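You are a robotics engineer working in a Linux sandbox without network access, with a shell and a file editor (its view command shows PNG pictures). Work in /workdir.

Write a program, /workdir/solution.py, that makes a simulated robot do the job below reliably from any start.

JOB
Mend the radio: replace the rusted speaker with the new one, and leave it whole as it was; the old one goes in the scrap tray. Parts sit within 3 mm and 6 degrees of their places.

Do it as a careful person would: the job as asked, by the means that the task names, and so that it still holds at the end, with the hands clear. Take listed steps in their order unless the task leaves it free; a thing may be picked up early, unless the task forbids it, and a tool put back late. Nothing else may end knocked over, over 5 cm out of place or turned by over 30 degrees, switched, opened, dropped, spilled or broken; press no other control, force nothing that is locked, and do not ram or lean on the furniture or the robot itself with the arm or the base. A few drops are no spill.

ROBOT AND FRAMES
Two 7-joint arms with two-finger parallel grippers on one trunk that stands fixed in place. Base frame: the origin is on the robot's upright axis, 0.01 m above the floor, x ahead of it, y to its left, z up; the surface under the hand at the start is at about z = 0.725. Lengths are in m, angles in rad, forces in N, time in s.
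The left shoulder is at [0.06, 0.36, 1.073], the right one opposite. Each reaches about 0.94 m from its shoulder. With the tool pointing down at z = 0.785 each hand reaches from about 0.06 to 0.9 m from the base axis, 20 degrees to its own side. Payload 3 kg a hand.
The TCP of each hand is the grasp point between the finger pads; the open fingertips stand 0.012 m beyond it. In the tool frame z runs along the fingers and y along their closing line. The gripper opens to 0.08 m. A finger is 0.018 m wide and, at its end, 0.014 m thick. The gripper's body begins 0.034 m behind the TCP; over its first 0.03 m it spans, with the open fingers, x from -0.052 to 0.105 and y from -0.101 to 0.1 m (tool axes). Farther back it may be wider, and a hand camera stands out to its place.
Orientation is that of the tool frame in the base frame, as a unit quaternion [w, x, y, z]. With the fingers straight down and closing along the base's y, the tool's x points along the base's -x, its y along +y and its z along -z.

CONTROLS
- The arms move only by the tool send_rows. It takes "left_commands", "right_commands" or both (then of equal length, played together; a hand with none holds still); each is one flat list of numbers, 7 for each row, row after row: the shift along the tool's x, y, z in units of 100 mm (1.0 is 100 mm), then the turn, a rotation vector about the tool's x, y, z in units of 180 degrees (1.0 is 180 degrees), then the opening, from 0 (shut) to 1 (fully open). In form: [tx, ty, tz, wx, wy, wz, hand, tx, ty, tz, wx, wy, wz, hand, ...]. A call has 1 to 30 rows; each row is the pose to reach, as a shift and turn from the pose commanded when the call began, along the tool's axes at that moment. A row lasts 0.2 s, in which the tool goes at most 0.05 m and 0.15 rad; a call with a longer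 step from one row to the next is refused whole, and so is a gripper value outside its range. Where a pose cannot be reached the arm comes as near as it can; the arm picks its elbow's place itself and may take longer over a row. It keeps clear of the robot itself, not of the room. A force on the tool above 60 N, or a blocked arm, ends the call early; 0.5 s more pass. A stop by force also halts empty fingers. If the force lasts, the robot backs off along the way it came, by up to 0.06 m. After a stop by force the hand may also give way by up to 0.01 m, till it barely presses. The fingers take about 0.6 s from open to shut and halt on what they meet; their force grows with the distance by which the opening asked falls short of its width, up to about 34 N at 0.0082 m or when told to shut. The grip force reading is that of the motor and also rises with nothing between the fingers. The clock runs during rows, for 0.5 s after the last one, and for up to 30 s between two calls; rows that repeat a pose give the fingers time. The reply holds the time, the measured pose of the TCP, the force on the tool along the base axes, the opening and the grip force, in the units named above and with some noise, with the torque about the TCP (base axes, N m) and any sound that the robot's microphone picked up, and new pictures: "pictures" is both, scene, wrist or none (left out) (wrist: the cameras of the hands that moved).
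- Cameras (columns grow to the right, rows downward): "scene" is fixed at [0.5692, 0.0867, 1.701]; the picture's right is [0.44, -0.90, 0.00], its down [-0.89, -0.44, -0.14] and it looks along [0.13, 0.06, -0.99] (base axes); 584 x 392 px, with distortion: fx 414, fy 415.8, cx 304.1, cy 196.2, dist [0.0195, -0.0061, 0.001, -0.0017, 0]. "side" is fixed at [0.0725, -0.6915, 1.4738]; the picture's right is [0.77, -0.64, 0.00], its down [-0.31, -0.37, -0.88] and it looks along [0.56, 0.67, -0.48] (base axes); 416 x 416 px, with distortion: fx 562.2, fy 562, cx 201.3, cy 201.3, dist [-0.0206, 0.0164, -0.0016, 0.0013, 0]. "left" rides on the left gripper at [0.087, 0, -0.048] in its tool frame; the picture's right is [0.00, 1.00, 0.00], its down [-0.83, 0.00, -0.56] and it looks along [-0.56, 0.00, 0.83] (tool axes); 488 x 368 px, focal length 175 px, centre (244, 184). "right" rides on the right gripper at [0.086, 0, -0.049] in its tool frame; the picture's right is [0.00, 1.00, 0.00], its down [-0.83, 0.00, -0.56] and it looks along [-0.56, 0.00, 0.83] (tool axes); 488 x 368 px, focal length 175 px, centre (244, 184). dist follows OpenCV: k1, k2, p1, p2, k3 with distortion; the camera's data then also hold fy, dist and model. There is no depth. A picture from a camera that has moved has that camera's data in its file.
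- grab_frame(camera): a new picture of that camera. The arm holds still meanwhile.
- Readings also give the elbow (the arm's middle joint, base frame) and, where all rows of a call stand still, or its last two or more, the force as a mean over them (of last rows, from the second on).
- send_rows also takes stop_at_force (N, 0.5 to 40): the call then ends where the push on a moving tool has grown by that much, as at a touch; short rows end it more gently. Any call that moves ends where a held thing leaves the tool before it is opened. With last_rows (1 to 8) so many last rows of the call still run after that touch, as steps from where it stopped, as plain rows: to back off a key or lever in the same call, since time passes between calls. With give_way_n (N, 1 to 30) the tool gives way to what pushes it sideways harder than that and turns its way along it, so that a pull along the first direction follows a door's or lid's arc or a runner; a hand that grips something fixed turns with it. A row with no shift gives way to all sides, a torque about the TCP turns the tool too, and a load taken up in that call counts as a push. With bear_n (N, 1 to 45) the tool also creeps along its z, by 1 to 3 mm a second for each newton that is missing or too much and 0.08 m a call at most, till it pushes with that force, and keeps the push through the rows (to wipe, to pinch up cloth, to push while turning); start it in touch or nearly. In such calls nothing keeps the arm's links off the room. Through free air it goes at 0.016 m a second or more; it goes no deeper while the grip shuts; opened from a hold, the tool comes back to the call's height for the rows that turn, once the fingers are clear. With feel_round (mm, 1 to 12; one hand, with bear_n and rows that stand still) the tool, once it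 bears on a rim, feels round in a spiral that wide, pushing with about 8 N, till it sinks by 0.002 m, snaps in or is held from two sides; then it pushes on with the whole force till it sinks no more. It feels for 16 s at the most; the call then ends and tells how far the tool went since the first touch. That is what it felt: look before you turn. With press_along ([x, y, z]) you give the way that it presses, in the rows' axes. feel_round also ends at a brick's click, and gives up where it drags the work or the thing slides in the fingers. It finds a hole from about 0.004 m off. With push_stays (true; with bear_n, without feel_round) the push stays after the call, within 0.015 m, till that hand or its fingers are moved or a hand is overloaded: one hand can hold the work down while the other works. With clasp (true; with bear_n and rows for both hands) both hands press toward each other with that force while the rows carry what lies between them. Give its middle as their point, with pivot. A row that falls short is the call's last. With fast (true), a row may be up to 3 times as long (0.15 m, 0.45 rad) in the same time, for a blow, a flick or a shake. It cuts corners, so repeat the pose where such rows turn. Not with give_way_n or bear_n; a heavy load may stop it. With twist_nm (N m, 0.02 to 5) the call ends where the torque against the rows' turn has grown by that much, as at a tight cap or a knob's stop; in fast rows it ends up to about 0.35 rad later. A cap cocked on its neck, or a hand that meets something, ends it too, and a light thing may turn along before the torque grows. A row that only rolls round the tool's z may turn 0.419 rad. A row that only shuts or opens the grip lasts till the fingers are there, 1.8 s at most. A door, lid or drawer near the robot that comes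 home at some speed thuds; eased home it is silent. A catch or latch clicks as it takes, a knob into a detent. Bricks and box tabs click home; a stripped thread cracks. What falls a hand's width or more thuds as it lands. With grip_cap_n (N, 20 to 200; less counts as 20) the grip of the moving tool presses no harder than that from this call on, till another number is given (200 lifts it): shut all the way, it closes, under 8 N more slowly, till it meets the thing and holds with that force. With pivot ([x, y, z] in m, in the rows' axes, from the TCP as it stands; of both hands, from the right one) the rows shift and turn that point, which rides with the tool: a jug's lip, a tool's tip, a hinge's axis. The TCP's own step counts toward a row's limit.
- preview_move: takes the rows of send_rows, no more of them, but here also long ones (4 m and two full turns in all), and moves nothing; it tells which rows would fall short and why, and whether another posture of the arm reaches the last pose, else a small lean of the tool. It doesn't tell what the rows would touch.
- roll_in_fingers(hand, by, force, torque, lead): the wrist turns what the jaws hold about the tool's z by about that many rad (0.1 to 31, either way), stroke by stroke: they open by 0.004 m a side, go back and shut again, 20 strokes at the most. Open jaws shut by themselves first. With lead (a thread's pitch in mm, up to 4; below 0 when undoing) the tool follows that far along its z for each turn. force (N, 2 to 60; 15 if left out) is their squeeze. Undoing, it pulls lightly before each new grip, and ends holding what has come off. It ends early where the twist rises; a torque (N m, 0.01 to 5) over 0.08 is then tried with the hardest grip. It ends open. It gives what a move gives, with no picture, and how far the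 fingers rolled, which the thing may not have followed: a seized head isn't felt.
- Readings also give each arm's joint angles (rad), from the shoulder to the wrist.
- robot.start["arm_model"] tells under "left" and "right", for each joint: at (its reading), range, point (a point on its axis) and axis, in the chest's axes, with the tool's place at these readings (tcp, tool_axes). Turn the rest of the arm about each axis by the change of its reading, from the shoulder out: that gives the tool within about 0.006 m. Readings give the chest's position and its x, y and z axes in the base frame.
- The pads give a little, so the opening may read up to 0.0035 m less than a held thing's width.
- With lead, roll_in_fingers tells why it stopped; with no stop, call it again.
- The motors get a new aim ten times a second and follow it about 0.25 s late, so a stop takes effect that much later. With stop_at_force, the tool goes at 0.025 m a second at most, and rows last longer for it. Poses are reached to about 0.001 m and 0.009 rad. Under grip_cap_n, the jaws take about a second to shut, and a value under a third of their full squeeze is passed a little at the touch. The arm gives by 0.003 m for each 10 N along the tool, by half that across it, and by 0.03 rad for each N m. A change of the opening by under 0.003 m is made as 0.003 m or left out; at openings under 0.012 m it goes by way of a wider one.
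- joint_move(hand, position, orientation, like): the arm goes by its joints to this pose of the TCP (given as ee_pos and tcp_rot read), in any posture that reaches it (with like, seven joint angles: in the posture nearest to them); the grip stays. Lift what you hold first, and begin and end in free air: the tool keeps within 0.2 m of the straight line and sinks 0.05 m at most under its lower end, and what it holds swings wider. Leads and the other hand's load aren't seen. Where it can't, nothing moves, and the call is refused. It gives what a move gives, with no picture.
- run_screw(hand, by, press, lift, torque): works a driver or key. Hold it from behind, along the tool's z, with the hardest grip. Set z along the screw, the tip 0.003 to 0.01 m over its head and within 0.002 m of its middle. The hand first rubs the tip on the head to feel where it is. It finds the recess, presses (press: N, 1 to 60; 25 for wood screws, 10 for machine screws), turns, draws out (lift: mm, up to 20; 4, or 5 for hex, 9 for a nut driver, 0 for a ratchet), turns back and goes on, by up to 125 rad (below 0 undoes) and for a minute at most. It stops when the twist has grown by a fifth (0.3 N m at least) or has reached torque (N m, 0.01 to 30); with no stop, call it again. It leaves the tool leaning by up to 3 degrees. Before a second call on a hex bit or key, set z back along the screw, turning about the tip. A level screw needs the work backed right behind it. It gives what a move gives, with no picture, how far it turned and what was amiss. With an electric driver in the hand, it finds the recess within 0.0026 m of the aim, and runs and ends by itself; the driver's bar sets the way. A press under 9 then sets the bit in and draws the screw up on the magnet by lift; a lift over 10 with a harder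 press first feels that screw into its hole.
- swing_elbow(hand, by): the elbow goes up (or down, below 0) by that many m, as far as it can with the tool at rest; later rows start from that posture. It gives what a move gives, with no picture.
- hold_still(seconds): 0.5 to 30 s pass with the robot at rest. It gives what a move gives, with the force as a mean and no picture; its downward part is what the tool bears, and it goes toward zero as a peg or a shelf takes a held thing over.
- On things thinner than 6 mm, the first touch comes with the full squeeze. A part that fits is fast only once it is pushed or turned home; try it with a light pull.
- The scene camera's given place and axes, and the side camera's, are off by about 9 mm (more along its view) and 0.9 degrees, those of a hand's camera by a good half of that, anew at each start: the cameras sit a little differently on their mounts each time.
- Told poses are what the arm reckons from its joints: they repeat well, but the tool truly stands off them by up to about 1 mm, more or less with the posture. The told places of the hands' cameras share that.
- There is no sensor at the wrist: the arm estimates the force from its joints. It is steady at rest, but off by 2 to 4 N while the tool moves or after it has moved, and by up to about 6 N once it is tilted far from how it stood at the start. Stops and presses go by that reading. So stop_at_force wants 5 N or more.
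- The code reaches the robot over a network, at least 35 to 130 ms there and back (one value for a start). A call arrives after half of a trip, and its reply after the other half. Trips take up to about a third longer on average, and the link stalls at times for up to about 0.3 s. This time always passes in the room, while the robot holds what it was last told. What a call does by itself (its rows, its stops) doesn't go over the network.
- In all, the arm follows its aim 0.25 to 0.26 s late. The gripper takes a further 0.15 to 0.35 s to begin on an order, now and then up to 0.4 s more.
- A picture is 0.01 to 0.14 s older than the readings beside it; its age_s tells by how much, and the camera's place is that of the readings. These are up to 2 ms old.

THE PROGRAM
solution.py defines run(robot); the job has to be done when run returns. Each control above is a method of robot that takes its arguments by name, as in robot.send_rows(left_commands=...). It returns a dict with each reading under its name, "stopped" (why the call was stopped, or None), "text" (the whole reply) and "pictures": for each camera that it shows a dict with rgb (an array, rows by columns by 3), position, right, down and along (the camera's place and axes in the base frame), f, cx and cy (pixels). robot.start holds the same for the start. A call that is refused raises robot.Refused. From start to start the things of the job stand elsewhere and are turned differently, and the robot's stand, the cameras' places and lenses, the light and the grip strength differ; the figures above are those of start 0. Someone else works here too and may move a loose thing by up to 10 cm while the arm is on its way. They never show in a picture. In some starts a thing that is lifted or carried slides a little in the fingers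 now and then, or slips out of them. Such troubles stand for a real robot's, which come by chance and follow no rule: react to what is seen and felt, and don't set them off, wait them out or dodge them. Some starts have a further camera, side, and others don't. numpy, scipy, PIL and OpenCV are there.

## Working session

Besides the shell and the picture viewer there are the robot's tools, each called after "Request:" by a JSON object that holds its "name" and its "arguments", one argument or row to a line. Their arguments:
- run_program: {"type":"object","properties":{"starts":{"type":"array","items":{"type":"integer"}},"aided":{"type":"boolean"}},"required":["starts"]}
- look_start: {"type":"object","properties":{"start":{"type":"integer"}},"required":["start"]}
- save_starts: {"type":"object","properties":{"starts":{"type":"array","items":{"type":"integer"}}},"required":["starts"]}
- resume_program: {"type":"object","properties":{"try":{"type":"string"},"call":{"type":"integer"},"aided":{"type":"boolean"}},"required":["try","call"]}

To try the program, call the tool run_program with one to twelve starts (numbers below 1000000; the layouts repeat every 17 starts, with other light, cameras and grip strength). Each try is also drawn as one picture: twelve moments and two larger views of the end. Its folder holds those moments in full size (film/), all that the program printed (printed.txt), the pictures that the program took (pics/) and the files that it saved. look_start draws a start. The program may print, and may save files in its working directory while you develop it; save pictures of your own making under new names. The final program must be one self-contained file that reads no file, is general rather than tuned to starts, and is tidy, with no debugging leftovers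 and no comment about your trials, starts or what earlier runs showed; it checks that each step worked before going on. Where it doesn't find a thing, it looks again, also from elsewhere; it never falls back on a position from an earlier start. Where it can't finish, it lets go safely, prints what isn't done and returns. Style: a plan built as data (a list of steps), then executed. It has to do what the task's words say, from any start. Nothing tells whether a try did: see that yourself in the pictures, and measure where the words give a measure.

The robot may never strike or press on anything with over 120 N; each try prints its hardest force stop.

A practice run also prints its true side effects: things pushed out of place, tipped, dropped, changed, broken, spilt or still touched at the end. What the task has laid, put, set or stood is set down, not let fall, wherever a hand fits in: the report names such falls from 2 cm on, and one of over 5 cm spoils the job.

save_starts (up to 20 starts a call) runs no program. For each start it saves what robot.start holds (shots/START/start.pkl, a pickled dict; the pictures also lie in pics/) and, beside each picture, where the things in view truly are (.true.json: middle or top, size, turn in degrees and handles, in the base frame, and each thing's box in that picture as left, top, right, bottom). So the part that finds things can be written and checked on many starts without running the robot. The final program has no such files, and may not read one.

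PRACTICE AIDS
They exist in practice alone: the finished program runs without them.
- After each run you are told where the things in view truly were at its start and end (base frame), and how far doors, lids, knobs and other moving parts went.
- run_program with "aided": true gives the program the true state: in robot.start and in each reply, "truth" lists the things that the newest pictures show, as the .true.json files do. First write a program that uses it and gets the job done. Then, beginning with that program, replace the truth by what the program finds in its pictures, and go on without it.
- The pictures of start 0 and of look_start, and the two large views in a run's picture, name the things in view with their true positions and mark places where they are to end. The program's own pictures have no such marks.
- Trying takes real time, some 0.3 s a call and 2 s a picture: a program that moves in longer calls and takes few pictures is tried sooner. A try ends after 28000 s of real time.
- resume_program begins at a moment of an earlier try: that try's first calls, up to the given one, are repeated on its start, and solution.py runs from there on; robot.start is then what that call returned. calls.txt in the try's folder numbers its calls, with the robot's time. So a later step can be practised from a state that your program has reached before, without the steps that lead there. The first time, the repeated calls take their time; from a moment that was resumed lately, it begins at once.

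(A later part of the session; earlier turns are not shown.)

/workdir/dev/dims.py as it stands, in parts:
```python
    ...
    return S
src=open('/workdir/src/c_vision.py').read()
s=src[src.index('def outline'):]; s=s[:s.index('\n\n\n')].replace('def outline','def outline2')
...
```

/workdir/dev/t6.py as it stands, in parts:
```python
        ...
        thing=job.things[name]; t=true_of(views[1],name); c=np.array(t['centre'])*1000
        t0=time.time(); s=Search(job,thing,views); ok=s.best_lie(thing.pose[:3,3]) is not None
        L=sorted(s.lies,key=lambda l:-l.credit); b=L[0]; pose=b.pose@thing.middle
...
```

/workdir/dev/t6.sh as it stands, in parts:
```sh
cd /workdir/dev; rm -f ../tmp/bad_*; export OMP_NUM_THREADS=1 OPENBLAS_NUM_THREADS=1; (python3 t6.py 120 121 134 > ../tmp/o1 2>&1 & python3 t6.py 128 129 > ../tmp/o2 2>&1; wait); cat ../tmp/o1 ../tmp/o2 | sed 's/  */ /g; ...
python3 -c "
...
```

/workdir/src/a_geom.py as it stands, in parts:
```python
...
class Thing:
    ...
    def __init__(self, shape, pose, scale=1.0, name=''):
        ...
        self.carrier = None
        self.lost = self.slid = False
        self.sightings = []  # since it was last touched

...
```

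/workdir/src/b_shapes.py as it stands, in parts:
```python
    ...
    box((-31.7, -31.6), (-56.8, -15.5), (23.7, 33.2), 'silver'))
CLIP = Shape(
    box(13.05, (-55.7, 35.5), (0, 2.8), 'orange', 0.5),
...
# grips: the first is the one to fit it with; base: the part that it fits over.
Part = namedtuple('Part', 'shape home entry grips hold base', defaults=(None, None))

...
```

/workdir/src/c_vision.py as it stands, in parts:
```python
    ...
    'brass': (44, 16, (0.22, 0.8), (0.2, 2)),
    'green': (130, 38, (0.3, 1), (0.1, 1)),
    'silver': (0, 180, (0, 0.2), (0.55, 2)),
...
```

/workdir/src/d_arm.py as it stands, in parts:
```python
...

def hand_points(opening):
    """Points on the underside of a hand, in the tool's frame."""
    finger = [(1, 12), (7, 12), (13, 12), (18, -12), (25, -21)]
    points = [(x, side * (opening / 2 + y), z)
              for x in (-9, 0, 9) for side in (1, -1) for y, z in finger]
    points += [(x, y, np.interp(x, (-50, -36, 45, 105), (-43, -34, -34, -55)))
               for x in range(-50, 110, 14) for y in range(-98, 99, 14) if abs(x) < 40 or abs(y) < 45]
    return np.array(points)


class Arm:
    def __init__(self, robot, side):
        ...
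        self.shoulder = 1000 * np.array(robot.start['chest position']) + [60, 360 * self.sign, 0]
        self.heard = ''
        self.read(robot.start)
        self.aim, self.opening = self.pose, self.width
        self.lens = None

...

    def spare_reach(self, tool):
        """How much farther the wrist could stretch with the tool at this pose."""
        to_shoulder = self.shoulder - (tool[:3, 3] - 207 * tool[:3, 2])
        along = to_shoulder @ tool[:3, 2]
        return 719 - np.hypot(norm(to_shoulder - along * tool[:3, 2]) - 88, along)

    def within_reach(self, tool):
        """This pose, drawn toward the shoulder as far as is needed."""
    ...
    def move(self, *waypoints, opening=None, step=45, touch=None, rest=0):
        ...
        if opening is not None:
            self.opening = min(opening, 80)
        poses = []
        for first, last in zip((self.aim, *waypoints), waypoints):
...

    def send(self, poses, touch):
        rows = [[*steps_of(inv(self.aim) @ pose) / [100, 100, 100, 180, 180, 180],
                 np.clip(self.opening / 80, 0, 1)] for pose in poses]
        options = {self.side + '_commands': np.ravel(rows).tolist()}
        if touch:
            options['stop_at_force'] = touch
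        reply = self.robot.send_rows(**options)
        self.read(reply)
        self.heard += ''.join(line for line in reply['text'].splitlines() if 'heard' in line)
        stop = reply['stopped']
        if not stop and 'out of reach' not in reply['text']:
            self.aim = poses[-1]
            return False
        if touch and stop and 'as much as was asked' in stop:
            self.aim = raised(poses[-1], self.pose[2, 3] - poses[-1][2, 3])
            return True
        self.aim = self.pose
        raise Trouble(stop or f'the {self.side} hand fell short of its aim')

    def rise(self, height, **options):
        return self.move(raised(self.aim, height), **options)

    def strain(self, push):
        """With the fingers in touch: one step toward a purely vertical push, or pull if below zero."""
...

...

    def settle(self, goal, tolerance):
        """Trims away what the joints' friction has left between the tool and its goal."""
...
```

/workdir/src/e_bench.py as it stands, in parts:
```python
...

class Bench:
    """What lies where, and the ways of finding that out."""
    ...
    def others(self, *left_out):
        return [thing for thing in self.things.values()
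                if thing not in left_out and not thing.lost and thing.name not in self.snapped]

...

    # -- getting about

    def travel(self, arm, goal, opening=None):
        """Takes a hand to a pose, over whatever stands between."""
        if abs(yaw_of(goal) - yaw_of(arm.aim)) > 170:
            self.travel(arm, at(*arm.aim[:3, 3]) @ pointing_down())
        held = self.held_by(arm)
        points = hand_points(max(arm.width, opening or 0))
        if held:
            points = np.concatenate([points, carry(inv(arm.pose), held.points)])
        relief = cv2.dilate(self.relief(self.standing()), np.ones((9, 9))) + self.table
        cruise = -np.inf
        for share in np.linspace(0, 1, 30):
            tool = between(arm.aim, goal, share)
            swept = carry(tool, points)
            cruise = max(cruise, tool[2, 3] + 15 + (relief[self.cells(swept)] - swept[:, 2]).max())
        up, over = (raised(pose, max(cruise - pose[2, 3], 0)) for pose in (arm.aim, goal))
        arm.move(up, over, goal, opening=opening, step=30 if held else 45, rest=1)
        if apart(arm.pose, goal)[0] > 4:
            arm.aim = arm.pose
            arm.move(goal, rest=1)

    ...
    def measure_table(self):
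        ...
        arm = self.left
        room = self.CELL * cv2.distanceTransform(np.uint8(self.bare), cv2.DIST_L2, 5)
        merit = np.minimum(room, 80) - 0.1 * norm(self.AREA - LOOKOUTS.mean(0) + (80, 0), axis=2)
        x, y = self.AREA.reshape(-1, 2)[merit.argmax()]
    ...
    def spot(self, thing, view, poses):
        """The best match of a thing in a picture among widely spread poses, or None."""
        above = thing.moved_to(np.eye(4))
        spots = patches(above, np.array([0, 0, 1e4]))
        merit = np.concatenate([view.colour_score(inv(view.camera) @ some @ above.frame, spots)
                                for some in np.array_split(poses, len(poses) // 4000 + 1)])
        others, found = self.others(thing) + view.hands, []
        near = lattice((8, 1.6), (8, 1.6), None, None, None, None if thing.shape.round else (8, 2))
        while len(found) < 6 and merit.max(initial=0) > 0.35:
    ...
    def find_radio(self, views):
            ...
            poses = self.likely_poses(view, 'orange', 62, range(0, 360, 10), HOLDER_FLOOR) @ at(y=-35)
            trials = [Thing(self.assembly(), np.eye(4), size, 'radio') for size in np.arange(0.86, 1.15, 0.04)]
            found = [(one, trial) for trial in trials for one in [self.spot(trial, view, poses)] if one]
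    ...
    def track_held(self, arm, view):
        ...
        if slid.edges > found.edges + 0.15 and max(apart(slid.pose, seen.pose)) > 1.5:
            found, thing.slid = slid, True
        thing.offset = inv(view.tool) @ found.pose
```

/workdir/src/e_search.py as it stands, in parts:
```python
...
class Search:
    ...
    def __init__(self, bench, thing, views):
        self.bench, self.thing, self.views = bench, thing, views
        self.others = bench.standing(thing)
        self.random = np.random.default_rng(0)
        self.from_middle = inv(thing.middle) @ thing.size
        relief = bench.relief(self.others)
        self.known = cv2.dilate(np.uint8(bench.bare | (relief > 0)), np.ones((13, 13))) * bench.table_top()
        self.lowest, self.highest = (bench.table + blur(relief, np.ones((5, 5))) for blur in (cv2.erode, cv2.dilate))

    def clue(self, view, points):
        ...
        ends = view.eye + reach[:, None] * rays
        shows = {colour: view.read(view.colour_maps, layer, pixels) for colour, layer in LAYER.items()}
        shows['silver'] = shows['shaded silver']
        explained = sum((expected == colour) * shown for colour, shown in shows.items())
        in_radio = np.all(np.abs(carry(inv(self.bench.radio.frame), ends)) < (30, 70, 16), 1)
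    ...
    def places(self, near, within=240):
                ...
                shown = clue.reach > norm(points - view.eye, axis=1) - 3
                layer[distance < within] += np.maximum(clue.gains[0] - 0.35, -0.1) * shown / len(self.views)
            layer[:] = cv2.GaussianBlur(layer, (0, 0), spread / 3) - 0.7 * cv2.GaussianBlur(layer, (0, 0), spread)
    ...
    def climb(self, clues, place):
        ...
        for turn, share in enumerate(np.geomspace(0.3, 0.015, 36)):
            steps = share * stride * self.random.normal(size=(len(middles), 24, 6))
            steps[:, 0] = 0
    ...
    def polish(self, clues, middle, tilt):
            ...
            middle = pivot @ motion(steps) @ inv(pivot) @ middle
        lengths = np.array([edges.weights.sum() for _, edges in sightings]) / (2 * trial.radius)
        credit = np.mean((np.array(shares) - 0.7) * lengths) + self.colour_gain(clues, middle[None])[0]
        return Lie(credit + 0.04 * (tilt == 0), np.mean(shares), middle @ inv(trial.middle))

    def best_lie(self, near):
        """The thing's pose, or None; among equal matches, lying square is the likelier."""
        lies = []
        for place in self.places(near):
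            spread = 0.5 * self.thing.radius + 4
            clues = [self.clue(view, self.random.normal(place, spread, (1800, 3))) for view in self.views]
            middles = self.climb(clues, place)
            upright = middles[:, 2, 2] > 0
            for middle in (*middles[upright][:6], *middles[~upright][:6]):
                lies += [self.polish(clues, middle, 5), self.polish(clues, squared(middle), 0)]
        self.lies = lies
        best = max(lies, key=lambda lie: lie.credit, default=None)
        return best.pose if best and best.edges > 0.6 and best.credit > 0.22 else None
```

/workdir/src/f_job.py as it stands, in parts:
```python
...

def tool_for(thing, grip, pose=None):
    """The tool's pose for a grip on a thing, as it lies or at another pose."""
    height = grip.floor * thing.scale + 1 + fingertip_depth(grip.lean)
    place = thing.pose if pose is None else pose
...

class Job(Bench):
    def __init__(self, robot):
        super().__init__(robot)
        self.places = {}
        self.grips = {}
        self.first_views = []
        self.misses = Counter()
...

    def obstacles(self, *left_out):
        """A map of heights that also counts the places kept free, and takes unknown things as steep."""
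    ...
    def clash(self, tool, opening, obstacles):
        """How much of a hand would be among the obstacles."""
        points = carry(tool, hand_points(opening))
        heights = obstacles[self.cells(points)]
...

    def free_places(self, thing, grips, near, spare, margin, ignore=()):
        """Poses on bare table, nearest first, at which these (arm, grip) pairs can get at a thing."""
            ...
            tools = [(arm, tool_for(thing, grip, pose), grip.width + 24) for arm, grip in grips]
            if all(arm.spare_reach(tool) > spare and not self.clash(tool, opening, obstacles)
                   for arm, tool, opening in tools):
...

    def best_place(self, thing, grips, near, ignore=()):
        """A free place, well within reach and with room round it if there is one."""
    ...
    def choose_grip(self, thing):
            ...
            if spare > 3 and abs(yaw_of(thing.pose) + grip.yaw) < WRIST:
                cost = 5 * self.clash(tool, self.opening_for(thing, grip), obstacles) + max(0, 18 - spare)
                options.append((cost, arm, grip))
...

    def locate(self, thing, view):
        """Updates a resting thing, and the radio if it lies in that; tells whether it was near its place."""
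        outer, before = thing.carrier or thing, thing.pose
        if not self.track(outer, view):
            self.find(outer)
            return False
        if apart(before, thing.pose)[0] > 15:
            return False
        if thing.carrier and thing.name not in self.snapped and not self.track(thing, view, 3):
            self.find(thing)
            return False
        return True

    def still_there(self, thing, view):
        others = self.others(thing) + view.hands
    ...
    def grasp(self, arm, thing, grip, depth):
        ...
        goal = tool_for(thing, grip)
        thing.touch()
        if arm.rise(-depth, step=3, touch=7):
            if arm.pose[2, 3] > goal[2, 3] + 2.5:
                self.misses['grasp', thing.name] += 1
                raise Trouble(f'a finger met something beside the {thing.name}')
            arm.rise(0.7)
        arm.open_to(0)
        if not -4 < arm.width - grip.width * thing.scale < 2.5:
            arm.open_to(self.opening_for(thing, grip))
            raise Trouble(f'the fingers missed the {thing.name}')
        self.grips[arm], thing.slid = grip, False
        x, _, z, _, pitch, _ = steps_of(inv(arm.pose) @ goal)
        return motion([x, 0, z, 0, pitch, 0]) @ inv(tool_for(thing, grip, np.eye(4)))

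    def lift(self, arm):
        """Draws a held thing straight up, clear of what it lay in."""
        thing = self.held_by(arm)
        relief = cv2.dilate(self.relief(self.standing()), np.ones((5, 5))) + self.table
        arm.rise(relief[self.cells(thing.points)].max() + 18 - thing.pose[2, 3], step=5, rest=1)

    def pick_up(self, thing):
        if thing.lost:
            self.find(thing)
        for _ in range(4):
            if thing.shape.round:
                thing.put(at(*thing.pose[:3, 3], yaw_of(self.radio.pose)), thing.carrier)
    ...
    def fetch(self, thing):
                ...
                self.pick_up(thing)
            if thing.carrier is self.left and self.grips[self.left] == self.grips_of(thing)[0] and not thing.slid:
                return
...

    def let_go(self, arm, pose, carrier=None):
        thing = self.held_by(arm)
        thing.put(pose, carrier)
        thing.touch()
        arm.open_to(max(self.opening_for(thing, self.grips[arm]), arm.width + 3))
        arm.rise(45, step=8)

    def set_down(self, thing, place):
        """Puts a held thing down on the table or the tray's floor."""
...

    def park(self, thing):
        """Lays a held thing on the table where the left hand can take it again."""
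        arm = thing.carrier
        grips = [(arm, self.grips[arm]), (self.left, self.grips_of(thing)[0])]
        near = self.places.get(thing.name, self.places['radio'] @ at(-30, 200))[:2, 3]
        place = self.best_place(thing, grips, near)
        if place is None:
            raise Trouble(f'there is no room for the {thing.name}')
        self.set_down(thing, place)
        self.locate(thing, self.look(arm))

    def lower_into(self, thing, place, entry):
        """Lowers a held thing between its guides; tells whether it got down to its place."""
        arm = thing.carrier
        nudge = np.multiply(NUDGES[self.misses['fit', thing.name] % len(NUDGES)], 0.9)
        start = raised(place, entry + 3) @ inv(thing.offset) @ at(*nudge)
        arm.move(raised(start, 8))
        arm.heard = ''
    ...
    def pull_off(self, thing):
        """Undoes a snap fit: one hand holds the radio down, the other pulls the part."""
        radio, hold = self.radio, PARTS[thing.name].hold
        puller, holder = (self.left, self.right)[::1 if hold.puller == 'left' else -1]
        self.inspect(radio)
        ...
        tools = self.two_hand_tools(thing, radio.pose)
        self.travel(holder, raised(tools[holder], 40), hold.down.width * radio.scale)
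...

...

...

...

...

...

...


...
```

View /workdir/tmp/a.png

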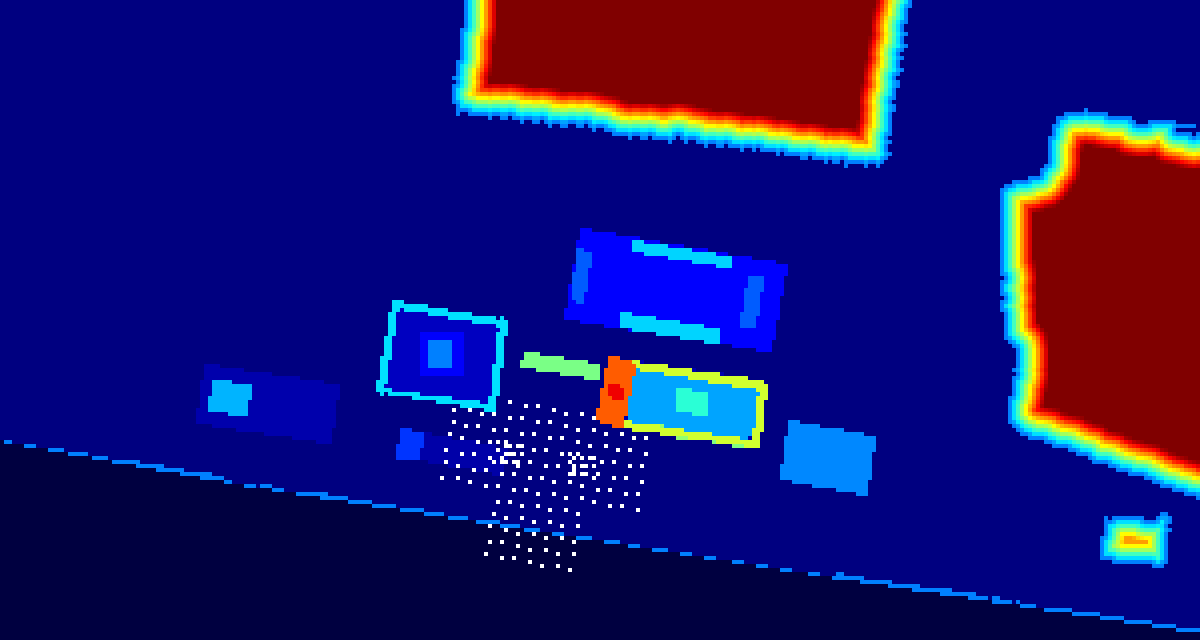

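```bash
cd /workdir; cat > tmp/e.py <<'E'
import sys; sys.path.insert(0,'/workdir/dev')
from ed import *
# ---- vision / search
sub('c_vision',"""    'green': (""","""    'shaded brass': (95, 70, (0.16, 1), (0.1, 2)),
    'green': (""")
sub('e_search',"""        shows = {colour: view.read(view.colour_maps, layer, pixels) for colour, layer in LAYER.items()}
        shows['silver'] = shows['shaded silver']
""","""        shows = {colour: view.read(view.colour_maps, LAYER.get('shaded ' + colour, layer), pixels)
                 for colour, layer in LAYER.items()}
""")
sub('e_search',"""        self.bench, self.thing, self.views = bench, thing, views
        self.others = bench.standing(thing)
        self.random = np.random.default_rng(0)
        self.from_middle = inv(thing.middle) @ thing.size
""","""        self.bench, self.thing, self.views = bench, bench.whole(thing), views
        self.others = bench.standing(thing)
        self.from_middle = inv(self.thing.middle) @ thing.size
""")
sub('e_search',"self.random.normal(size","self.bench.random.normal(size")
sub('e_search',"""        lengths = np.array([edges.weights.sum() for _, edges in sightings]) / (2 * trial.radius)
        credit = np.mean((np.array(shares) - 0.7) * lengths) + self.colour_gain(clues, middle[None])[0]
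""","""        lengths = [edges.weights @ view.inside(view.project(carry(trial.frame, edges.points)))
                   for view, edges in sightings]
        credit = np.mean(np.subtract(shares, 0.65) * lengths) / (2 * trial.radius)
        credit += self.colour_gain(clues, middle[None])[0]
""")
fn('e_search','best_lie','''
    def best_lie(self, near):
        """The thing's pose, or None; among equal matches, lying square is the likelier."""
        places, lies = self.places(near), [Lie(0.25, 0, None)]
        if self.thing.shape.round:
            cavity = carry(self.bench.radio.frame, np.array([(0, y, 14) for y in (-36, -12, 12, 36)]))
            places += [place for place in cavity if norm(place[:2] - near[:2]) < 100]
        for count, place in enumerate(places):
            if count > 1 and max(lie.credit for lie in lies) > 0.55:
                break
            points = self.bench.random.normal(place, 0.5 * self.thing.radius + 4, (1800, 3))
            clues = [self.clue(view, points) for view in self.views]
            middles = self.climb(clues, place)
            upright = middles[:, 2, 2] > 0
            for middle in (*middles[upright][:6], *middles[~upright][:6]):
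                lies += [self.polish(clues, middle, 5), self.polish(clues, squared(middle), 0)]
        best = max(lies, key=lambda lie: lie.credit)
        return best.pose if best.edges > 0.55 else None
''')
sub('e_search',"np.maximum(clue.gains[0] - 0.35, -0.1)","np.maximum(clue.gains[0] - 0.25, -0.1)")

# ---- shapes
sub('b_shapes',"CLIP = Shape(","""FITTINGS = Shape(  # inside the housing; they hardly show, but fingers would meet them
    box(22, (-53.3, -9.3), (3, 8), 'black'),
    *[box(30, y, (3, 17), 'black') for y in ((-70, -63.5), (63.5, 70))],
    *[box(x, y, (3, 31.8), 'black') for x in ((-30, -23.6), (23.6, 30)) for y in ((-70, -62), (62, 70))])
CLIP = Shape(""")

# ---- arm
fn('d_arm','hand_points','''
def hand_points(opening):
    """Points on the underside of a hand, in the tool's frame."""
    points = [(x, side * (opening / 2 + y), np.interp(y, (14, 14.1, 25, 32), (12, -5, -21, -34)))
              for x in np.linspace(-9, 9, 5) for side in (1, -1) for y in np.arange(0.5, 30, 3.3)]
    points += [(x, y, np.interp(x, (-50, -36, 45, 105), (-43, -34, -34, -55)))
               for x in range(-50, 110, 14) for y in range(-98, 99, 14) if abs(x) < 40 or abs(y) < 45]
    return np.array(points)
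''')
sub('d_arm',"""        self.heard = ''
        self.read""","""        self.heard = ''
        self.load = None  # the width of what it holds
        self.read""")
fn('d_arm','spare_reach','''
    def spare_reach(self, tool):
        """How much farther the wrist could stretch with the tool at this pose."""
        axis = tool[..., :3, 2]
        to_shoulder = self.shoulder - (tool[..., :3, 3] - 207 * axis)
        return 719 - np.hypot(norm(np.cross(to_shoulder, axis), axis=-1) - 88, (to_shoulder * axis).sum(-1))
''')
sub('d_arm',"""            self.opening = min(opening, 80)
""","""            self.opening, self.load = min(opening, 80), None
""")
fn('d_arm','send','''
    def send(self, poses, touch):
        rows = [[*steps_of(inv(self.aim) @ pose) / [100, 100, 100, 180, 180, 180],
                 np.clip(self.opening / 80, 0, 1)] for pose in poses]
        options = {self.side + '_commands': np.ravel(rows).tolist()}
        if touch:
            options['stop_at_force'] = touch
        reply = self.robot.send_rows(**options)
        self.read(reply)
        self.heard += ''.join(line for line in reply['text'].splitlines() if 'heard' in line)
        stop = reply['stopped'] or ''
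        if self.load is not None and ('left the tool' in stop or self.width < min(1.5, self.load - 1.5)):
            self.load, stop = None, f'the load slipped out of the {self.side} hand'
        if not stop and 'out of reach' not in reply['text']:
            self.aim = poses[-1]
            return False
        if touch and 'as much as was asked' in stop:
            way = unit((poses[-1] - self.aim)[:3, 3])
            self.aim = at(*way * ((self.pose - poses[-1])[:3, 3] @ way)) @ poses[-1]
            return True
        self.aim = self.pose
        raise Trouble(stop or f'the {self.side} hand fell short of its aim')
''')
sub('d_arm',"""    def strain(""","""    def advance(self, distance, **options):
        return self.move(self.aim @ at(z=distance), **options)

    def strain(""")
sub('d_arm',"""    def settle(""","""    def shut_on(self, width, leeway):
        \"\"\"Shuts the fingers on something of about that width, or else opens them again.\"\"\"
        opening = self.opening
        self.open_to(0)
        if not max(width - 4, 0.4) < self.width < width + leeway:
            self.open_to(opening)
            raise Trouble(f'the {self.side} fingers missed their grip')
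        self.load = self.width

    def settle(""")

# ---- bench
sub('e_bench',"""        self.things = {}
        self.snapped""","""        self.things = {}
        self.places = {}  # kept free for these things
        self.random = np.random.default_rng(0)
        self.snapped""")
fn('e_bench','assembly','''
    def assembly(self, names):
        """The shape of the housing with these parts in it."""
        solids = list(HOUSING.solids)
        for name in names:
            shift = [0, *PARTS[name].home]
            solids += [solid._replace(low=solid.low + shift, high=solid.high + shift)
                       for solid in PARTS[name].shape.solids]
        return Shape(*solids)

    def whole(self, thing):
        """A thing as it looks with the loose parts that lie in it."""
        if thing is not self.radio or 'chassis' in self.snapped:
            return thing
        names = [name for name in PARTS if self.things[name].carrier is thing]
        return Thing(self.assembly(names), thing.pose, thing.scale, thing.name)
''')
sub('e_bench',"Thing(self.assembly(), np","Thing(self.assembly(self.snapped), np")
sub('e_bench',"""                if thing not in left_out and not thing.lost and thing.name not in self.snapped]""","""                if thing not in left_out and thing.name not in self.snapped]""")
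sub('e_bench',"""    # -- getting about
""",'''    def room(self, free):
        """A map of how far it is to the nearest place that isn't free."""
        return self.CELL * cv2.distanceTransform(np.uint8(free), cv2.DIST_L2, 5)

    def obstacles(self, *left_out):
        """A map of heights that also counts the places kept free, and takes unknown things as steep."""
        kept = [self.things[name].moved_to(pose) for name, pose in self.places.items()
                if self.things[name] not in left_out]
        known = widen(self.relief(self.standing()), 3) > 0
        unknown = ~self.bare & ~known & (self.table_top().cumsum(0) > 2)
        guess = 1.5 * self.room(unknown) + 10 * unknown
        return np.maximum(self.relief(self.standing(*left_out) + kept), np.float32(guess))

    # -- getting about

    def clearing(self, tools, points, heights):
        """For each tool pose: the height at which these points on the tool pass over a map of heights."""
        swept = carry(tools, points)
        lack = widen(heights, 4)[self.cells(swept)] + self.table + HEADROOM - swept[..., 2]
        return tools[..., 2, 3] + lack.max(-1)

    def low_way(self, arm, straight):
        """The way for a load: bent round high things and the table's edge, and close over the rest."""
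        held = self.held_by(arm)
        load = carry(inv(arm.pose), held.points)
        bulges = lattice((150, 30), (150, 30), None, None, None, None)[:, None] - np.eye(4)
        ways = straight + np.sin(np.linspace(0, np.pi, len(straight)))[:, None, None] * bulges
        least = self.clearing(ways, np.concatenate([hand_points(arm.width), load]), self.obstacles(held))
        least[:, [0, -1]] = np.maximum(least[:, [0, -1]], straight[[0, -1], 2, 3])
        strides = norm(np.gradient(ways[..., :2, 3], axis=1), axis=2)
        gone = strides.cumsum(1)
        ways[..., 2, 3] = (least[:, None] - np.abs(gone[:, None] - gone[..., None])).max(2)
        brink = np.clip(50 - self.room(self.table_top()), 0, 40)[self.cells(carry(ways, load))].max(2)
        risk = ways[..., 2, 3] - self.table - 15 + 3 * brink + 50 * np.maximum(10 - arm.spare_reach(ways), 0)
        return ways[(strides * risk).sum(1).argmin()]
''')
fn('e_bench','travel','''
    def travel(self, arm, goal, opening=None):
        """Takes a hand to a pose, over whatever stands between."""
        if abs(yaw_of(goal) - yaw_of(arm.aim)) > 170:
            self.travel(arm, at(*arm.aim[:3, 3]) @ pointing_down())
        distance, angle = apart(arm.aim, goal)
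        shares = np.linspace(0, 1, int(max(distance / 18, angle / 7)) + 2)
        straight = np.array([between(arm.aim, goal, share) for share in shares])
        if self.held_by(arm):
            arm.move(*self.low_way(arm, straight), goal, step=30, rest=1)
        else:
            points = hand_points(max(arm.width, opening or 0))
            cruise = self.clearing(straight, points, self.relief(self.standing())).max() + 10
            up, over = (raised(pose, max(cruise - pose[2, 3], 0)) for pose in (arm.aim, goal))
            arm.move(up, over, goal, opening=opening, rest=1)
        if apart(arm.pose, goal)[0] > 4:
            arm.aim = arm.pose
            arm.move(goal, rest=1)
''')
sub('e_bench',"""        room = self.CELL * cv2.distanceTransform(np.uint8(self.bare), cv2.DIST_L2, 5)
        merit = np.minimum(room, 80)""","""        merit = np.minimum(self.room(self.bare), 80)""")
sub('e_bench',"""class Bench:""","""HEADROOM = 12  # what is carried stays this far above what it passes over


def widen(heights, cells):
    return cv2.dilate(heights, np.ones((2 * cells + 1,) * 2))


class Bench:""")
sub('e_bench',"""        above = thing.moved_to(np.eye(4))
        spots""","""        others, found = self.standing(thing) + view.hands, []
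        thing = self.whole(thing)
        above = thing.moved_to(np.eye(4))
        spots""")
sub('e_bench',"""        others, found = self.others(thing) + view.hands, []
""","")
fn('e_bench','find','''
    def search_places(self, thing, overviews):
        """Where to look for a thing: where it was last, then what stands out in views from above."""
        if not overviews:
            yield (thing.pose @ thing.middle)[:3, 3]
        yield from Search(self, thing, overviews or list(self.lookouts())).places(LOOKOUTS.mean(0), 600)

    def find(self, thing, overviews=()):
        """Finds how a thing lies, wherever and whichever way up, from three sides."""
        for place in self.search_places(thing, overviews):
            for _ in range(2):
                place = np.array([*place[:2], self.table + 20])
                views = [self.look_at(self.left, place, 180, yaw, elevation)
                         for yaw, elevation in ((-55, 62), (0, 86), (55, 62))]
                if not (self.radio.lost or self.radio.carrier):
                    self.track(self.radio, views[1])
                pose = Search(self, thing, views).best_lie(place)
                if pose is None:
                    break
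                before, place = place, (pose @ thing.middle)[:3, 3]
                if norm((place - before)[:2]) < 60:
                    thing.put(pose)
                    return thing.touch()
        raise Trouble(f'the {thing.name} is not to be seen')
''')
sub('e_bench',"found, thing.slid = slid, True","found, thing.askew = slid, True")
sub('a_geom',"""        self.lost = self.slid = False
""","""        self.lost = False
        self.askew = False  # held, but not squarely in the left hand's plain grip
""")
sub('e_search',"""        self.known = cv2.dilate(np.uint8(bench.bare | (relief > 0)), np.ones((13, 13))) * bench.table_top()
        self.lowest, self.highest = (bench.table + blur(relief, np.ones((5, 5))) for blur in (cv2.erode, cv2.dilate))
""","""        self.known = widen(np.uint8(bench.bare | (relief > 0)), 6) * bench.table_top()
        self.lowest, self.highest = bench.table - widen(-relief, 2), bench.table + widen(relief, 2)
""")

open('/workdir/src/e_spinch.py','w').write('''
# ---------------------------------------------------------------- gripping a thing that lies any way up

Pinch = namedtuple('Pinch', 'cost tool width opening depth')
FROM_BELOW = 110  # a tool that is turned further than this from a thing's top holds it upside down


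def free_travel(tools, points, things, margin=0):
    """How far each tool can go along its z before one of these points on it meets a thing."""
    starts, travel = carry(tools @ at(z=-200), points), np.full(len(tools), 400.0)
    for thing in things:
        back = inv(thing.frame)
        origins, rays = carry(back, starts).T, (back[:3, :3] @ tools[:, :3, 2].T)[:, None]
        for solid in thing.shape.solids:
            grown = solid._replace(low=solid.low - margin, high=solid.high + margin)
            travel = np.minimum(travel, enter(grown, origins, rays)[0].min(0))
    return travel - 200


def opposite_faces(thing):
    """For each pair of faces: their normal, their distance and points midway between them."""
    for solid in thing.shape.solids:
        half = (solid.high - solid.low) / 2
        if solid.colour == 'any' or half.min() < 0.5:
            continue
        sides = [(spin, 0) for spin in range(0, 180, 15)] if solid.round else [(0, 0), (0, 1)]
        for spin, axis in [*sides, (0, 2)]:
            frame = thing.frame @ at(*solid.low + half, spin)
            extents = half * ((0, 0, 1) if solid.round and axis == 0 else np.arange(3) != axis)
            points = np.array(list(itertools.product(*(np.linspace(-e, e, int(e + 1.9)) for e in extents))))
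            if solid.round:
                points = points[norm(points[:, :2], axis=1) <= half[0]]
            yield unit(frame[:3, axis]), 2 * thing.scale * half[axis], carry(frame, points)


def approaches(normal, points):
    """Tool poses from above that close along a normal, with the fingertips level with the first points."""
    tools = []
    for closing, lean in itertools.product((normal, -normal), (0, 12, -12, 24, -24, 35, -36, -50)):
        turn = pointing_down(np.degrees(np.arctan2(-closing[0], closing[1])), lean)
        turn = swing(turn[:3, 1], closing) @ turn
        x, y, z = carry(inv(turn), points).T
        for along in np.linspace(x.min() - 3, x.max() + 3, 3 + 2 * int(np.ptp(x) / 16)):
            tools.append(turn @ at(along, y[0], z[np.abs(x - along) < 6].min() - fingertip_depth(0)))
    return np.array(tools)


def pinches(thing, obstacles, floor):
    """The ways to take a thing between two fingers among obstacles, best first."""
    found = []
    for normal, width, points in opposite_faces(thing):
        if width > 68 or abs(normal[2]) > 0.75:
            continue
        tools = approaches(normal, points)
        local = inv(thing.pose) @ tools
        slant, turned = (np.degrees(np.arccos(np.clip(-poses[:, 2, 2], -1, 1))) for poses in (tools, local))
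        cost = 0.15 * slant + 0.3 * np.abs((inv(local) @ thing.middle)[:, 0, 3])
        cost += np.where(turned < FROM_BELOW, 0.3 * np.maximum(turned - 25, 0), 30 + 0.2 * (180 - turned))
        cost += 6 * (np.ptp(points @ thing.pose[:3, 2]) < 5) + 10 * np.abs(local[:, 2, 1])
        for play in (14, 9, 5):
            hand = np.concatenate([hand_points(width + play), hand_points(width + 2)])
            to_floor = (carry(tools, hand)[..., 2].min(1) - floor - 1 - slant / 15) / -tools[:, 2, 2]
            depth = reduce(np.minimum, (free_travel(tools, hand, obstacles, 1.2), to_floor,
                                        free_travel(tools, hand, [thing]) - 0.7, 9))
            total = cost + 3 * np.maximum(7.5 - depth, 0) + 70 / play
            found += [Pinch(total[k], tools[k], width, width + play, depth[k]) for k in np.flatnonzero(depth > 4)]
    return sorted(found, key=lambda pinch: pinch.cost)
''')

# ---- job
f='f_job'
sub(f,"""        self.places = {}
        self.grips = {}
""","")
fn(f,'obstacles','')
fn(f,'free_places','''
    def free_places(self, thing, holds, near, spare, margin, ignore=(), turn=0):
        """Poses on bare table, nearest first, at which these holds on a thing have the reach and the room."""
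        obstacles = self.obstacles(thing, *ignore)
        room = np.minimum(self.room(obstacles == 0), self.room(self.table_top()) - 25)
        yaw = yaw_of(self.things['holder'].pose) + turn
        wrist = wrap(yaw + yaw_of(holds[0].tool))
        yaw += np.clip(wrist, -WRIST, WRIST) - wrist
        footprint = thing.moved_to(at(yaw=yaw)).points[:, :2]
        spots = self.AREA[::2, ::2][room[::2, ::2] > margin]
        spots = spots[room[self.cells(spots[:, None] + footprint)].min(1) > margin]
        obstacles = widen(obstacles, 1)
        for x, y in spots[np.argsort(norm(spots - near, axis=1))]:
            pose = at(x, y, self.table, yaw)
            if all(arm.spare_reach(pose @ tool) > spare and not self.clash(pose @ tool, width + 20, obstacles)
                   for arm, tool, width in holds):
                yield pose
''')
fn(f,'best_place','''
    def best_place(self, thing, holds, near, ignore=(), turns=(0,)):
        """A free place, well within reach and with room round it if there is one."""
        return next((place for turn in turns for spare, margin in ((70, 24), (45, 22), (25, 20), (12, 10))
                     for place in self.free_places(thing, holds, near, spare, margin, ignore, turn)), None)
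''')
sub(f,"""class Job(Bench):""",'''def hold_for(arm, thing, grip):
    return Hold(arm, tool_for(thing, grip, np.eye(4)), grip.width * thing.scale)


def laid(thing, most=1):
    """The pose in which a held thing meets a floor: as nearly upright as the hand allows, or less."""
    tool = inv(thing.offset)
    hand = hand_points(thing.carrier.width + 20)
    for share in np.linspace(most, 0, 16):
        pose = between(swing(tool[:3, 2] + 1e-6, (0, 0, -1)), np.eye(4), share)
        pose = at(*-(pose @ thing.middle)[:2, 3] + thing.middle[:2, 3]) @ pose
        lowest = thing.moved_to(pose).points[:, 2].min()
        under = lowest - (carry(pose @ tool, hand)[:, 2] - 4 * (hand[:, 2] < -30)).min()
        if under < 9:
            break
    return raised(pose, max(under, 0) - lowest)


class Job(Bench):''')
sub(f,"""

def tool_for(""","""
Hold = namedtuple('Hold', 'arm tool width')  # the tool's pose in the frame of a thing's place


def tool_for(""")
sub(f,"cost = 5 * self.clash(tool, self.opening_for(thing, grip), obstacles)","cost = 2 * self.clash(tool, self.opening_for(thing, grip), obstacles)")
fn(f,'locate','''
    def locate(self, thing, view):
        """Updates a resting thing, and the radio if it lies in that; tells whether it was near its place."""
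        outer, before = thing.carrier or thing, thing.pose
        if not self.track(outer, view):
            outer.lost = True
        elif apart(before, thing.pose)[0] > 15:
            return False
        elif thing.carrier and thing.name not in self.snapped:
            thing.lost = not self.track(thing, view, 3)
        if outer.lost or thing.lost:
            raise Trouble(f'the {thing.name} is not where it was')
        return True
''')
sub(f,"""        arm.open_to(0)
        if not -4 < arm.width - grip.width * thing.scale < 2.5:
            arm.open_to(self.opening_for(thing, grip))
            raise Trouble(f'the fingers missed the {thing.name}')
        self.grips[arm], thing.slid = grip, False
""","""        arm.shut_on(grip.width * thing.scale, 2.5)
        thing.lost, thing.askew = False, arm is self.right or grip != self.grips_of(thing)[0]
""")
sub(f,"""        thing.touch()
        if arm.rise(-depth, step=3, touch=7):
            if arm.pose[2, 3] > goal[2, 3] + 2.5:
                self.misses['grasp', thing.name] += 1
""","""        thing.touch()
        thing.lost = thing.name not in self.snapped  # unless the grip works
        if arm.rise(-depth, step=3, touch=7):
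            if arm.pose[2, 3] > goal[2, 3] + 2.5:
                self.misses['grasp', thing.name] += 1
""")
fn(f,'lift','''
    def lift(self, arm):
        """Draws a held thing straight up, clear of what it lay in."""
        load = carry(inv(arm.pose), self.held_by(arm).points)
        height = self.clearing(arm.pose, load, self.relief(self.standing()))
        arm.rise(height - arm.pose[2, 3], step=5, rest=1)
''')
sub(f,"""    def pick_up(self, thing):
        if thing.lost:
            self.find(thing)
""","""    def pick_up(self, thing):
""")
sub(f,"if thing.carrier is self.left and self.grips[self.left] == self.grips_of(thing)[0] and not thing.slid:","if not thing.askew:")
fn(f,'let_go','''
    def let_go(self, arm, pose, carrier=None):
        thing = self.held_by(arm)
        thing.put(pose, carrier)
        thing.touch()
        arm.open_to(self.opening_for(thing, self.grips_of(thing)[0]) if carrier else arm.width + 16)
        arm.advance(-45, step=8)
''')
fn(f,'set_down','''
    def set_down(self, thing, place, lie):
        """Puts a held thing down on the table or the tray's floor."""
        arm, goal = thing.carrier, place @ lie @ inv(thing.offset)
        self.travel(arm, raised(goal, HEADROOM + 4))
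        arm.rise(-HEADROOM - 11, step=4, touch=7)
        early = arm.pose[2, 3] > goal[2, 3] + 7
        self.let_go(arm, at(*(arm.pose - goal)[:2, 3]) @ place)
        if early:
            thing.lost = True
            raise Trouble(f'the {thing.name} came to rest too high')
''')
fn(f,'park','''
    def park(self, thing):
        """Lays a held thing upright on the table where the left hand can take it again."""
        near = self.places.get(thing.name, thing.pose)[:2, 3]
        if tilt_of(thing.offset) < 180 - FROM_BELOW:
            self.hand_over(thing)
        arm, lie = thing.carrier, laid(thing)
        holds = [Hold(arm, lie @ inv(thing.offset), arm.width), hold_for(self.left, thing, self.grips_of(thing)[0])]
        place = self.best_place(thing, holds, near, turns=(0, 45, -45, 90, -90, 135, -135, 180))
        if place is None:
            raise Trouble(f'there is no room for the {thing.name}')
        self.set_down(thing, place, lie)
        if tilt_of(lie) > 5:
            self.inspect(thing)
        else:
            self.locate(thing, self.look(arm))
''')
sub(f,"""    # -- the steps of the plan
""",'''    # -- things that have fallen or been moved

    def surroundings(self, thing):
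        things = [*self.standing(thing), Thing(FITTINGS, self.radio.pose, self.radio.scale)]
        return [other for other in things if apart(other.pose, thing.pose)[0] < other.radius + thing.radius + 120]

    def choose_pinch(self, thing):
        """An arm and a pinch for a thing that lies anyhow, or None; after a miss, likely another one."""
        unknown = self.obstacles(*self.things.values())
        jitter = 3 * self.misses['pinch', thing.name]
        options = [(pinch.cost + 6 * (arm is self.right) + jitter * self.random.normal(), arm, pinch)
                   for pinch in pinches(thing, self.surroundings(thing), self.table)
                   for arm in (self.left, self.right) if abs(yaw_of(pinch.tool)) < WRIST
                   and min(arm.spare_reach(pinch.tool @ at(z=back)) for back in (0, -55)) > 8]
        return next(((arm, pinch) for _, arm, pinch in sorted(options, key=lambda option: option[0])
                     if not self.clash(pinch.tool, pinch.opening, unknown)), None)

    def close_on(self, arm, thing, pinch):
        """Slides the open fingers round a thing and takes it."""
        near = pinch.tool @ at(z=-3)
        if arm.move(near, step=5, touch=8):
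            arm.advance(-50, step=8)
            raise Trouble(f'the hand met something on its way to the {thing.name}')
        arm.settle(near, 0.7)
        if arm.advance(pinch.depth + 3, step=3, touch=7):
            arm.advance(-0.7)
        arm.shut_on(pinch.width, 6)
        offset = inv(arm.pose) @ thing.pose
        thing.carrier, thing.offset = arm, at(y=(inv(pinch.tool) @ arm.pose)[1, 3]) @ offset
        thing.lost, thing.askew = False, True

    def drag_free(self, thing):
        """With the fingertips on its top, draws a thing away from what stands higher round it."""
        arm, middle = self.left, (thing.pose @ thing.middle)[:3, 3]
        higher = cv2.GaussianBlur(np.float32(self.obstacles(thing) > middle[2] - self.table + 3), (0, 0), 3)
        near = norm(self.AREA - middle[:2], axis=2) < 19
        shift = at(*self.AREA[near][higher[near].argmin()] - middle[:2])
        steps = np.array(list(itertools.product(*[range(-16, 17, 4)] * 2, range(-120, 121, 15), (0, 20, -20))))
        tools = np.array([at(*middle + (x, y, 0)) @ pointing_down(yaw, lean) for x, y, yaw, lean in steps])
        own = free_travel(tools, hand_points(0), [thing])
        room = np.minimum(*(free_travel(ends, hand_points(0), self.surroundings(thing), 1.2) - own
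                            for ends in (tools, shift @ tools)))
        cost = norm(steps * (1, 1, 0.02, 0.4), axis=1) - 5 * np.minimum(room, 2) + 999 * (arm.spare_reach(tools) < 8)
        self.travel(arm, tools[cost.argmin()] @ at(z=own[cost.argmin()] - 50), 0)
        if arm.advance(60, step=5, touch=6):
            arm.move(shift @ arm.aim, step=3, touch=14)
        arm.rise(60, step=8)

    def hand_over(self, thing):
        """Rights a thing that is held upside down by passing it to the other hand."""
        giver = thing.carrier
        taker, held = self.other(giver), inv(thing.offset)
        meeting = at(520, 0, self.table + 240)
        facing = {arm: meeting @ motion([0, 0, 0, -90 * arm.sign, 0, 0]) for arm in (giver, taker)}

        def cost(option):
            pinch, pose = option
            return pinch.cost + 0.2 * max(apart(facing[arm] @ pointing_down(), pose @ tool)[1]
                                          for arm, tool in ((giver, held), (taker, pinch.tool)))

        ways = pinches(thing.moved_to(np.eye(4)), giver.hand(held), -100)[:30]
        if not ways:
            raise Trouble(f'the {thing.name} cannot be handed over')
        poses = facing[taker] @ lattice(None, None, None, None, None, (180, 15))
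        pinch, pose = min(itertools.product(ways, poses), key=cost)
        pinch = pinch._replace(tool=pose @ pinch.tool)
        self.clear_hands()
        giver.move(pose @ held @ at(z=-100), pose @ held, step=30)
        giver.settle(pose @ held, 0.7)
        taker.move(pinch.tool @ at(z=-140), pinch.tool @ at(z=-35), opening=pinch.opening)
        try:
            self.close_on(taker, thing, pinch)
            giver.open_to(giver.width + 16)
        finally:
            giver.advance(-140, step=15)
        self.clear_hands()

    def in_tray(self, thing):
        points = carry(inv(self.tray.pose), thing.points)
        return (not thing.carrier and np.all(np.abs(points[:, :2]) < self.tray.shape.high[:2])
                and points[:, 2].mean() < TRAY_RIM)

    def rests_well(self, thing):
        """Tells whether a thing that was found lies upright on the table or in its seat, and notes that."""
        seat = self.things['holder'].pose if thing is self.radio else self.radio.pose @ self.home(thing.name)
        x, y, z, *_ = steps_of(inv(seat) @ thing.pose)
        turn = 0 if thing.shape.round else wrap(yaw_of(thing.pose) - yaw_of(seat))
        lowest, highest = np.sort(carry(thing.frame, thing.shape.corner * (1, 1, 0))[:, 2])[[0, -1]]
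        if highest - lowest < 2.5 and np.all(np.abs([x, y, z, turn]) < (2.2, 2.2, 3, 3)):
            thing.put(level(thing.pose, seat[2, 3]), None if thing is self.radio else self.radio)
        elif thing.pose[2, 2] > 0 and highest < self.table + 4:
            thing.put(level(thing.pose, self.table))
        else:
            return thing.name == 'old speaker' and self.in_tray(thing)
        return True

    def retrieve(self, thing, overviews=()):
        """Finds a lost thing and, unless it rests well, takes it as it lies and lays it on the table."""
        for _ in range(4):
            self.find(thing, overviews)
            if self.rests_well(thing):
                thing.lost = False
                return
            if thing is self.radio:
                tool = tool_for(thing, RADIO_GRIP) @ at(z=-14)
                way = self.left, Pinch(0, tool, RADIO_GRIP.width * thing.scale, 80, 14)
            else:
                way = self.choose_pinch(thing)
            if way:
                arm, pinch = way
                self.misses['pinch', thing.name] += 1
                self.stand_by(self.other(arm))
                self.travel(arm, pinch.tool @ at(z=-55), pinch.opening)
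                self.close_on(arm, thing, pinch)
                self.lift(arm)
                return None if thing.name == 'old speaker' else self.park(thing)
            self.drag_free(thing)
            overviews = ()
        raise Trouble(f'no hand can get at the {thing.name}')

    def gather(self):
        """Gets back whatever is lost, with empty hands."""
        for thing in self.things.values():
            if thing.lost:
                self.empty_hands()
                self.retrieve(thing)

    def empty_hands(self):
        for arm in (self.left, self.right):
            if self.held_by(arm):
                self.park(self.held_by(arm))

    # -- the steps of the plan
''')
sub(f,"""        self.things['new speaker'].put(at(z=self.table))
        self.find(self.things['new speaker'], views[::-1])
""","""        self.things['new speaker'].put(at(z=self.table))
        self.retrieve(self.things['new speaker'], views)
""")
sub(f,"""        downs = [(self.right, part.hold.down) for part in PARTS.values()
                 if part.hold and part.hold.puller == 'left']
        grips = [(self.right, PARTS['battery'].hold.pull), (self.left, PARTS['battery'].grips[0])]
        spots = self.free_places(radio, [*downs, (self.left, RADIO_GRIP)], radio.pose[:2, 3], 45, 28, [speaker])
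""","""        on_radio = [hold_for(self.right, radio, PARTS[name].snap.down) for name in ('clip', 'chassis')]
        on_radio.append(hold_for(self.left, radio, RADIO_GRIP))
        on_battery = [hold_for(self.right, battery, PARTS['battery'].snap.pull),
                      hold_for(self.left, battery, PARTS['battery'].grips[0])]
        spots = self.free_places(radio, on_radio, radio.pose[:2, 3], 45, 28, [speaker])
""")
sub(f,"self.best_place(battery, grips,","self.best_place(battery, on_battery,")
sub(f,"""        if thing.lost:
            self.find(thing)
        if not thing.carrier:
            crowded = cv2.dilate(self.obstacles(thing), np.ones((7, 7)))""","""        if not thing.carrier:
            crowded = widen(self.obstacles(thing), 3)""")
sub(f,"if radio.lost or not radio.carrier and","if not radio.carrier and")
sub(f,"self.set_down(radio, self.places['radio'])","self.set_down(radio, self.places['radio'], laid(radio))")
sub(f,"""        if thing.lost:
            self.find(thing)
        if name in self.snapped:""","""        if name in self.snapped:""")
fn(f,'scrap','''
    def scrap(self, name):
        thing = self.things[name]
        if self.in_tray(thing):
            return
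        if thing.carrier is not self.left:
            self.find_tray()
            self.fetch(thing)
        lie = laid(thing, most=0)
        yaw = -yaw_of(lie @ inv(thing.offset))
        self.set_down(thing, at(*self.tray.pose[:2, 3], self.table + TRAY_FLOOR, yaw), lie)
        self.inspect(thing)
        self.find_tray()
        if not self.in_tray(thing):
            thing.lost = True
            raise Trouble(f'the {name} is not in the tray')
''')
fn(f,'put_in','''
    def seat(self, name):
        """Where a part is to go: its place in the radio, shifted with the part that it fits over."""
        base = PARTS[name].base
        shift = np.clip((self.things[base].offset - self.home(base))[:2, 3], -1.3, 1.3) if base else (0, 0)
        return self.radio.pose @ at(*shift) @ self.home(name)

    def insert(self, thing):
        part, radio, arm = PARTS[thing.name], self.radio, self.left
        for tries in range(1, 7):
            self.fetch(thing)
            height = max((62 - part.home[1]) * radio.scale, 20) + 6
            self.travel(arm, raised(self.seat(thing.name), height) @ inv(thing.offset))
            view = self.look(arm)
            self.track_held(arm, view)
            if self.locate(radio, view) and not thing.askew:
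                if part.base and tries > 1:
                    self.things[part.base].sightings = []
                    self.track(self.things[part.base], view, 2)
                if self.lower_into(thing, self.seat(thing.name), part.entry * radio.scale):
                    return self.let_go(arm, self.seat(thing.name), radio)
                thing.askew = tries % 2 == 0
        if part.base:
            self.things[part.base].lost = True
        raise Trouble(f'the {thing.name} does not go in')

    def put_in(self, name):
        thing, arm = self.things[name], self.left
        arm.heard = ''
        if thing.carrier is not self.radio:
            self.insert(thing)
            if not (self.inspect(thing) or self.inspect(thing)):
                raise Trouble('the radio keeps moving')
        if PARTS[name].snap and name not in self.snapped:
            if 'snap' not in arm.heard:
                self.press_home(thing)
            if 'snap' not in arm.heard:
                raise Trouble(f'the {name} does not snap in')
            self.snapped.append(name)
            thing.offset, self.radio.shape = self.home(name), self.assembly(self.snapped)
''')
sub(f,"radio.shape = self.assembly()\n","radio.shape = self.assembly(self.snapped)\n")
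sub(f,"if not radio.slid:","if not radio.askew:"); sub(f,"radio.slid = tries","radio.askew = tries")
p='/workdir/src/f_job.py'; s=open(p).read()
s=s.replace('PARTS[thing.name].hold','PARTS[thing.name].snap').replace('radio, hold =','radio, snap =').replace('        hold = PARTS','        snap = PARTS').replace('hold.pull','snap.pull').replace('hold.down','snap.down')
open(p,'w').write(s)
p='/workdir/src/b_shapes.py'; s=open(p).read()
s=s.replace('Hold','Snap').replace('grips hold base','grips snap base'); open(p,'w').write(s)
fn(f,'recover','''
    def recover(self):
        """After trouble: notes what has left the fingers, and gets empty hands clear."""
        empty = [arm for arm in (self.left, self.right) if arm.load is None or not self.held_by(arm)]
        for arm in empty:
            thing = self.held_by(arm)
            if thing:
                thing.put(thing.pose)
                thing.lost = True
                self.radio.touch()
        for arm in empty:
            if arm.load is not None:
                arm.open_to(arm.width + 6)
        for arm in empty:
            arm.rise(np.clip(self.table + 120 - arm.aim[2, 3], 0, 80), step=10)
''')
fn(f,'attempt','''
def attempt(job, step, tries=8):
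    """Does a step, mending what goes wrong on the way; tells whether that worked."""
    for count in range(tries):
        try:
            if count:
                job.recover()
                job.gather()
            step[0](job, *step[1:])
            return True
        except (Trouble, job.robot.Refused) as trouble:
            print(f'{describe(step)}: {trouble}')
    return False
''')
E
python3 tmp/e.py; sed -n '/def radio_to_holder/,$p' src/f_job.py | head -30; grep -n "heard" runs/029_start104/log.txt | cut -c1-150
```

```text
    def radio_to_holder(self):
        radio, arm, place = self.radio, self.left, self.things['holder'].pose
        for tries in range(1, len(NUDGES) + 1):
            self.fetch(radio)
            self.travel(arm, raised(place, 32) @ inv(radio.offset))
            self.track_held(arm, self.look(arm))
            if not radio.askew:
                if self.lower_into(radio, place, 14 * radio.scale):
                    break
                radio.askew = tries % 2 == 0
        else:
            raise Trouble('the radio does not go into its holder')
        self.let_go(arm, place)
        if not self.inspect(radio) or max(apart(radio.pose, place)) > 3:
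            raise Trouble('the radio is not in its holder')

    def clear_hands(self):
        for arm in (self.right, self.left):
            self.stand_by(arm)

    def recover(self):
        """After trouble: notes what has left the fingers, and gets empty hands clear."""
        empty = [arm for arm in (self.left, self.right) if arm.load is None or not self.held_by(arm)]
        for arm in empty:
            thing = self.held_by(arm)
            if thing:
                thing.put(thing.pose)
                thing.lost = True
                self.radio.touch()
        for arm in empty:
36:  84        text: ['heard: pop']
46: 120       text: ['heard: pop']
56: 156       text: ['heard: pop']
162: 373       text: ['heard: snap']
163: 373  bear_down left 40.7 heard: snap
178: 404       text: ['heard: snap']
179: 404  bear_down left 25.1 heard: snap
194: 433       text: ['heard: snap']
195: 433  bear_down left 17.7 heard: snap
```

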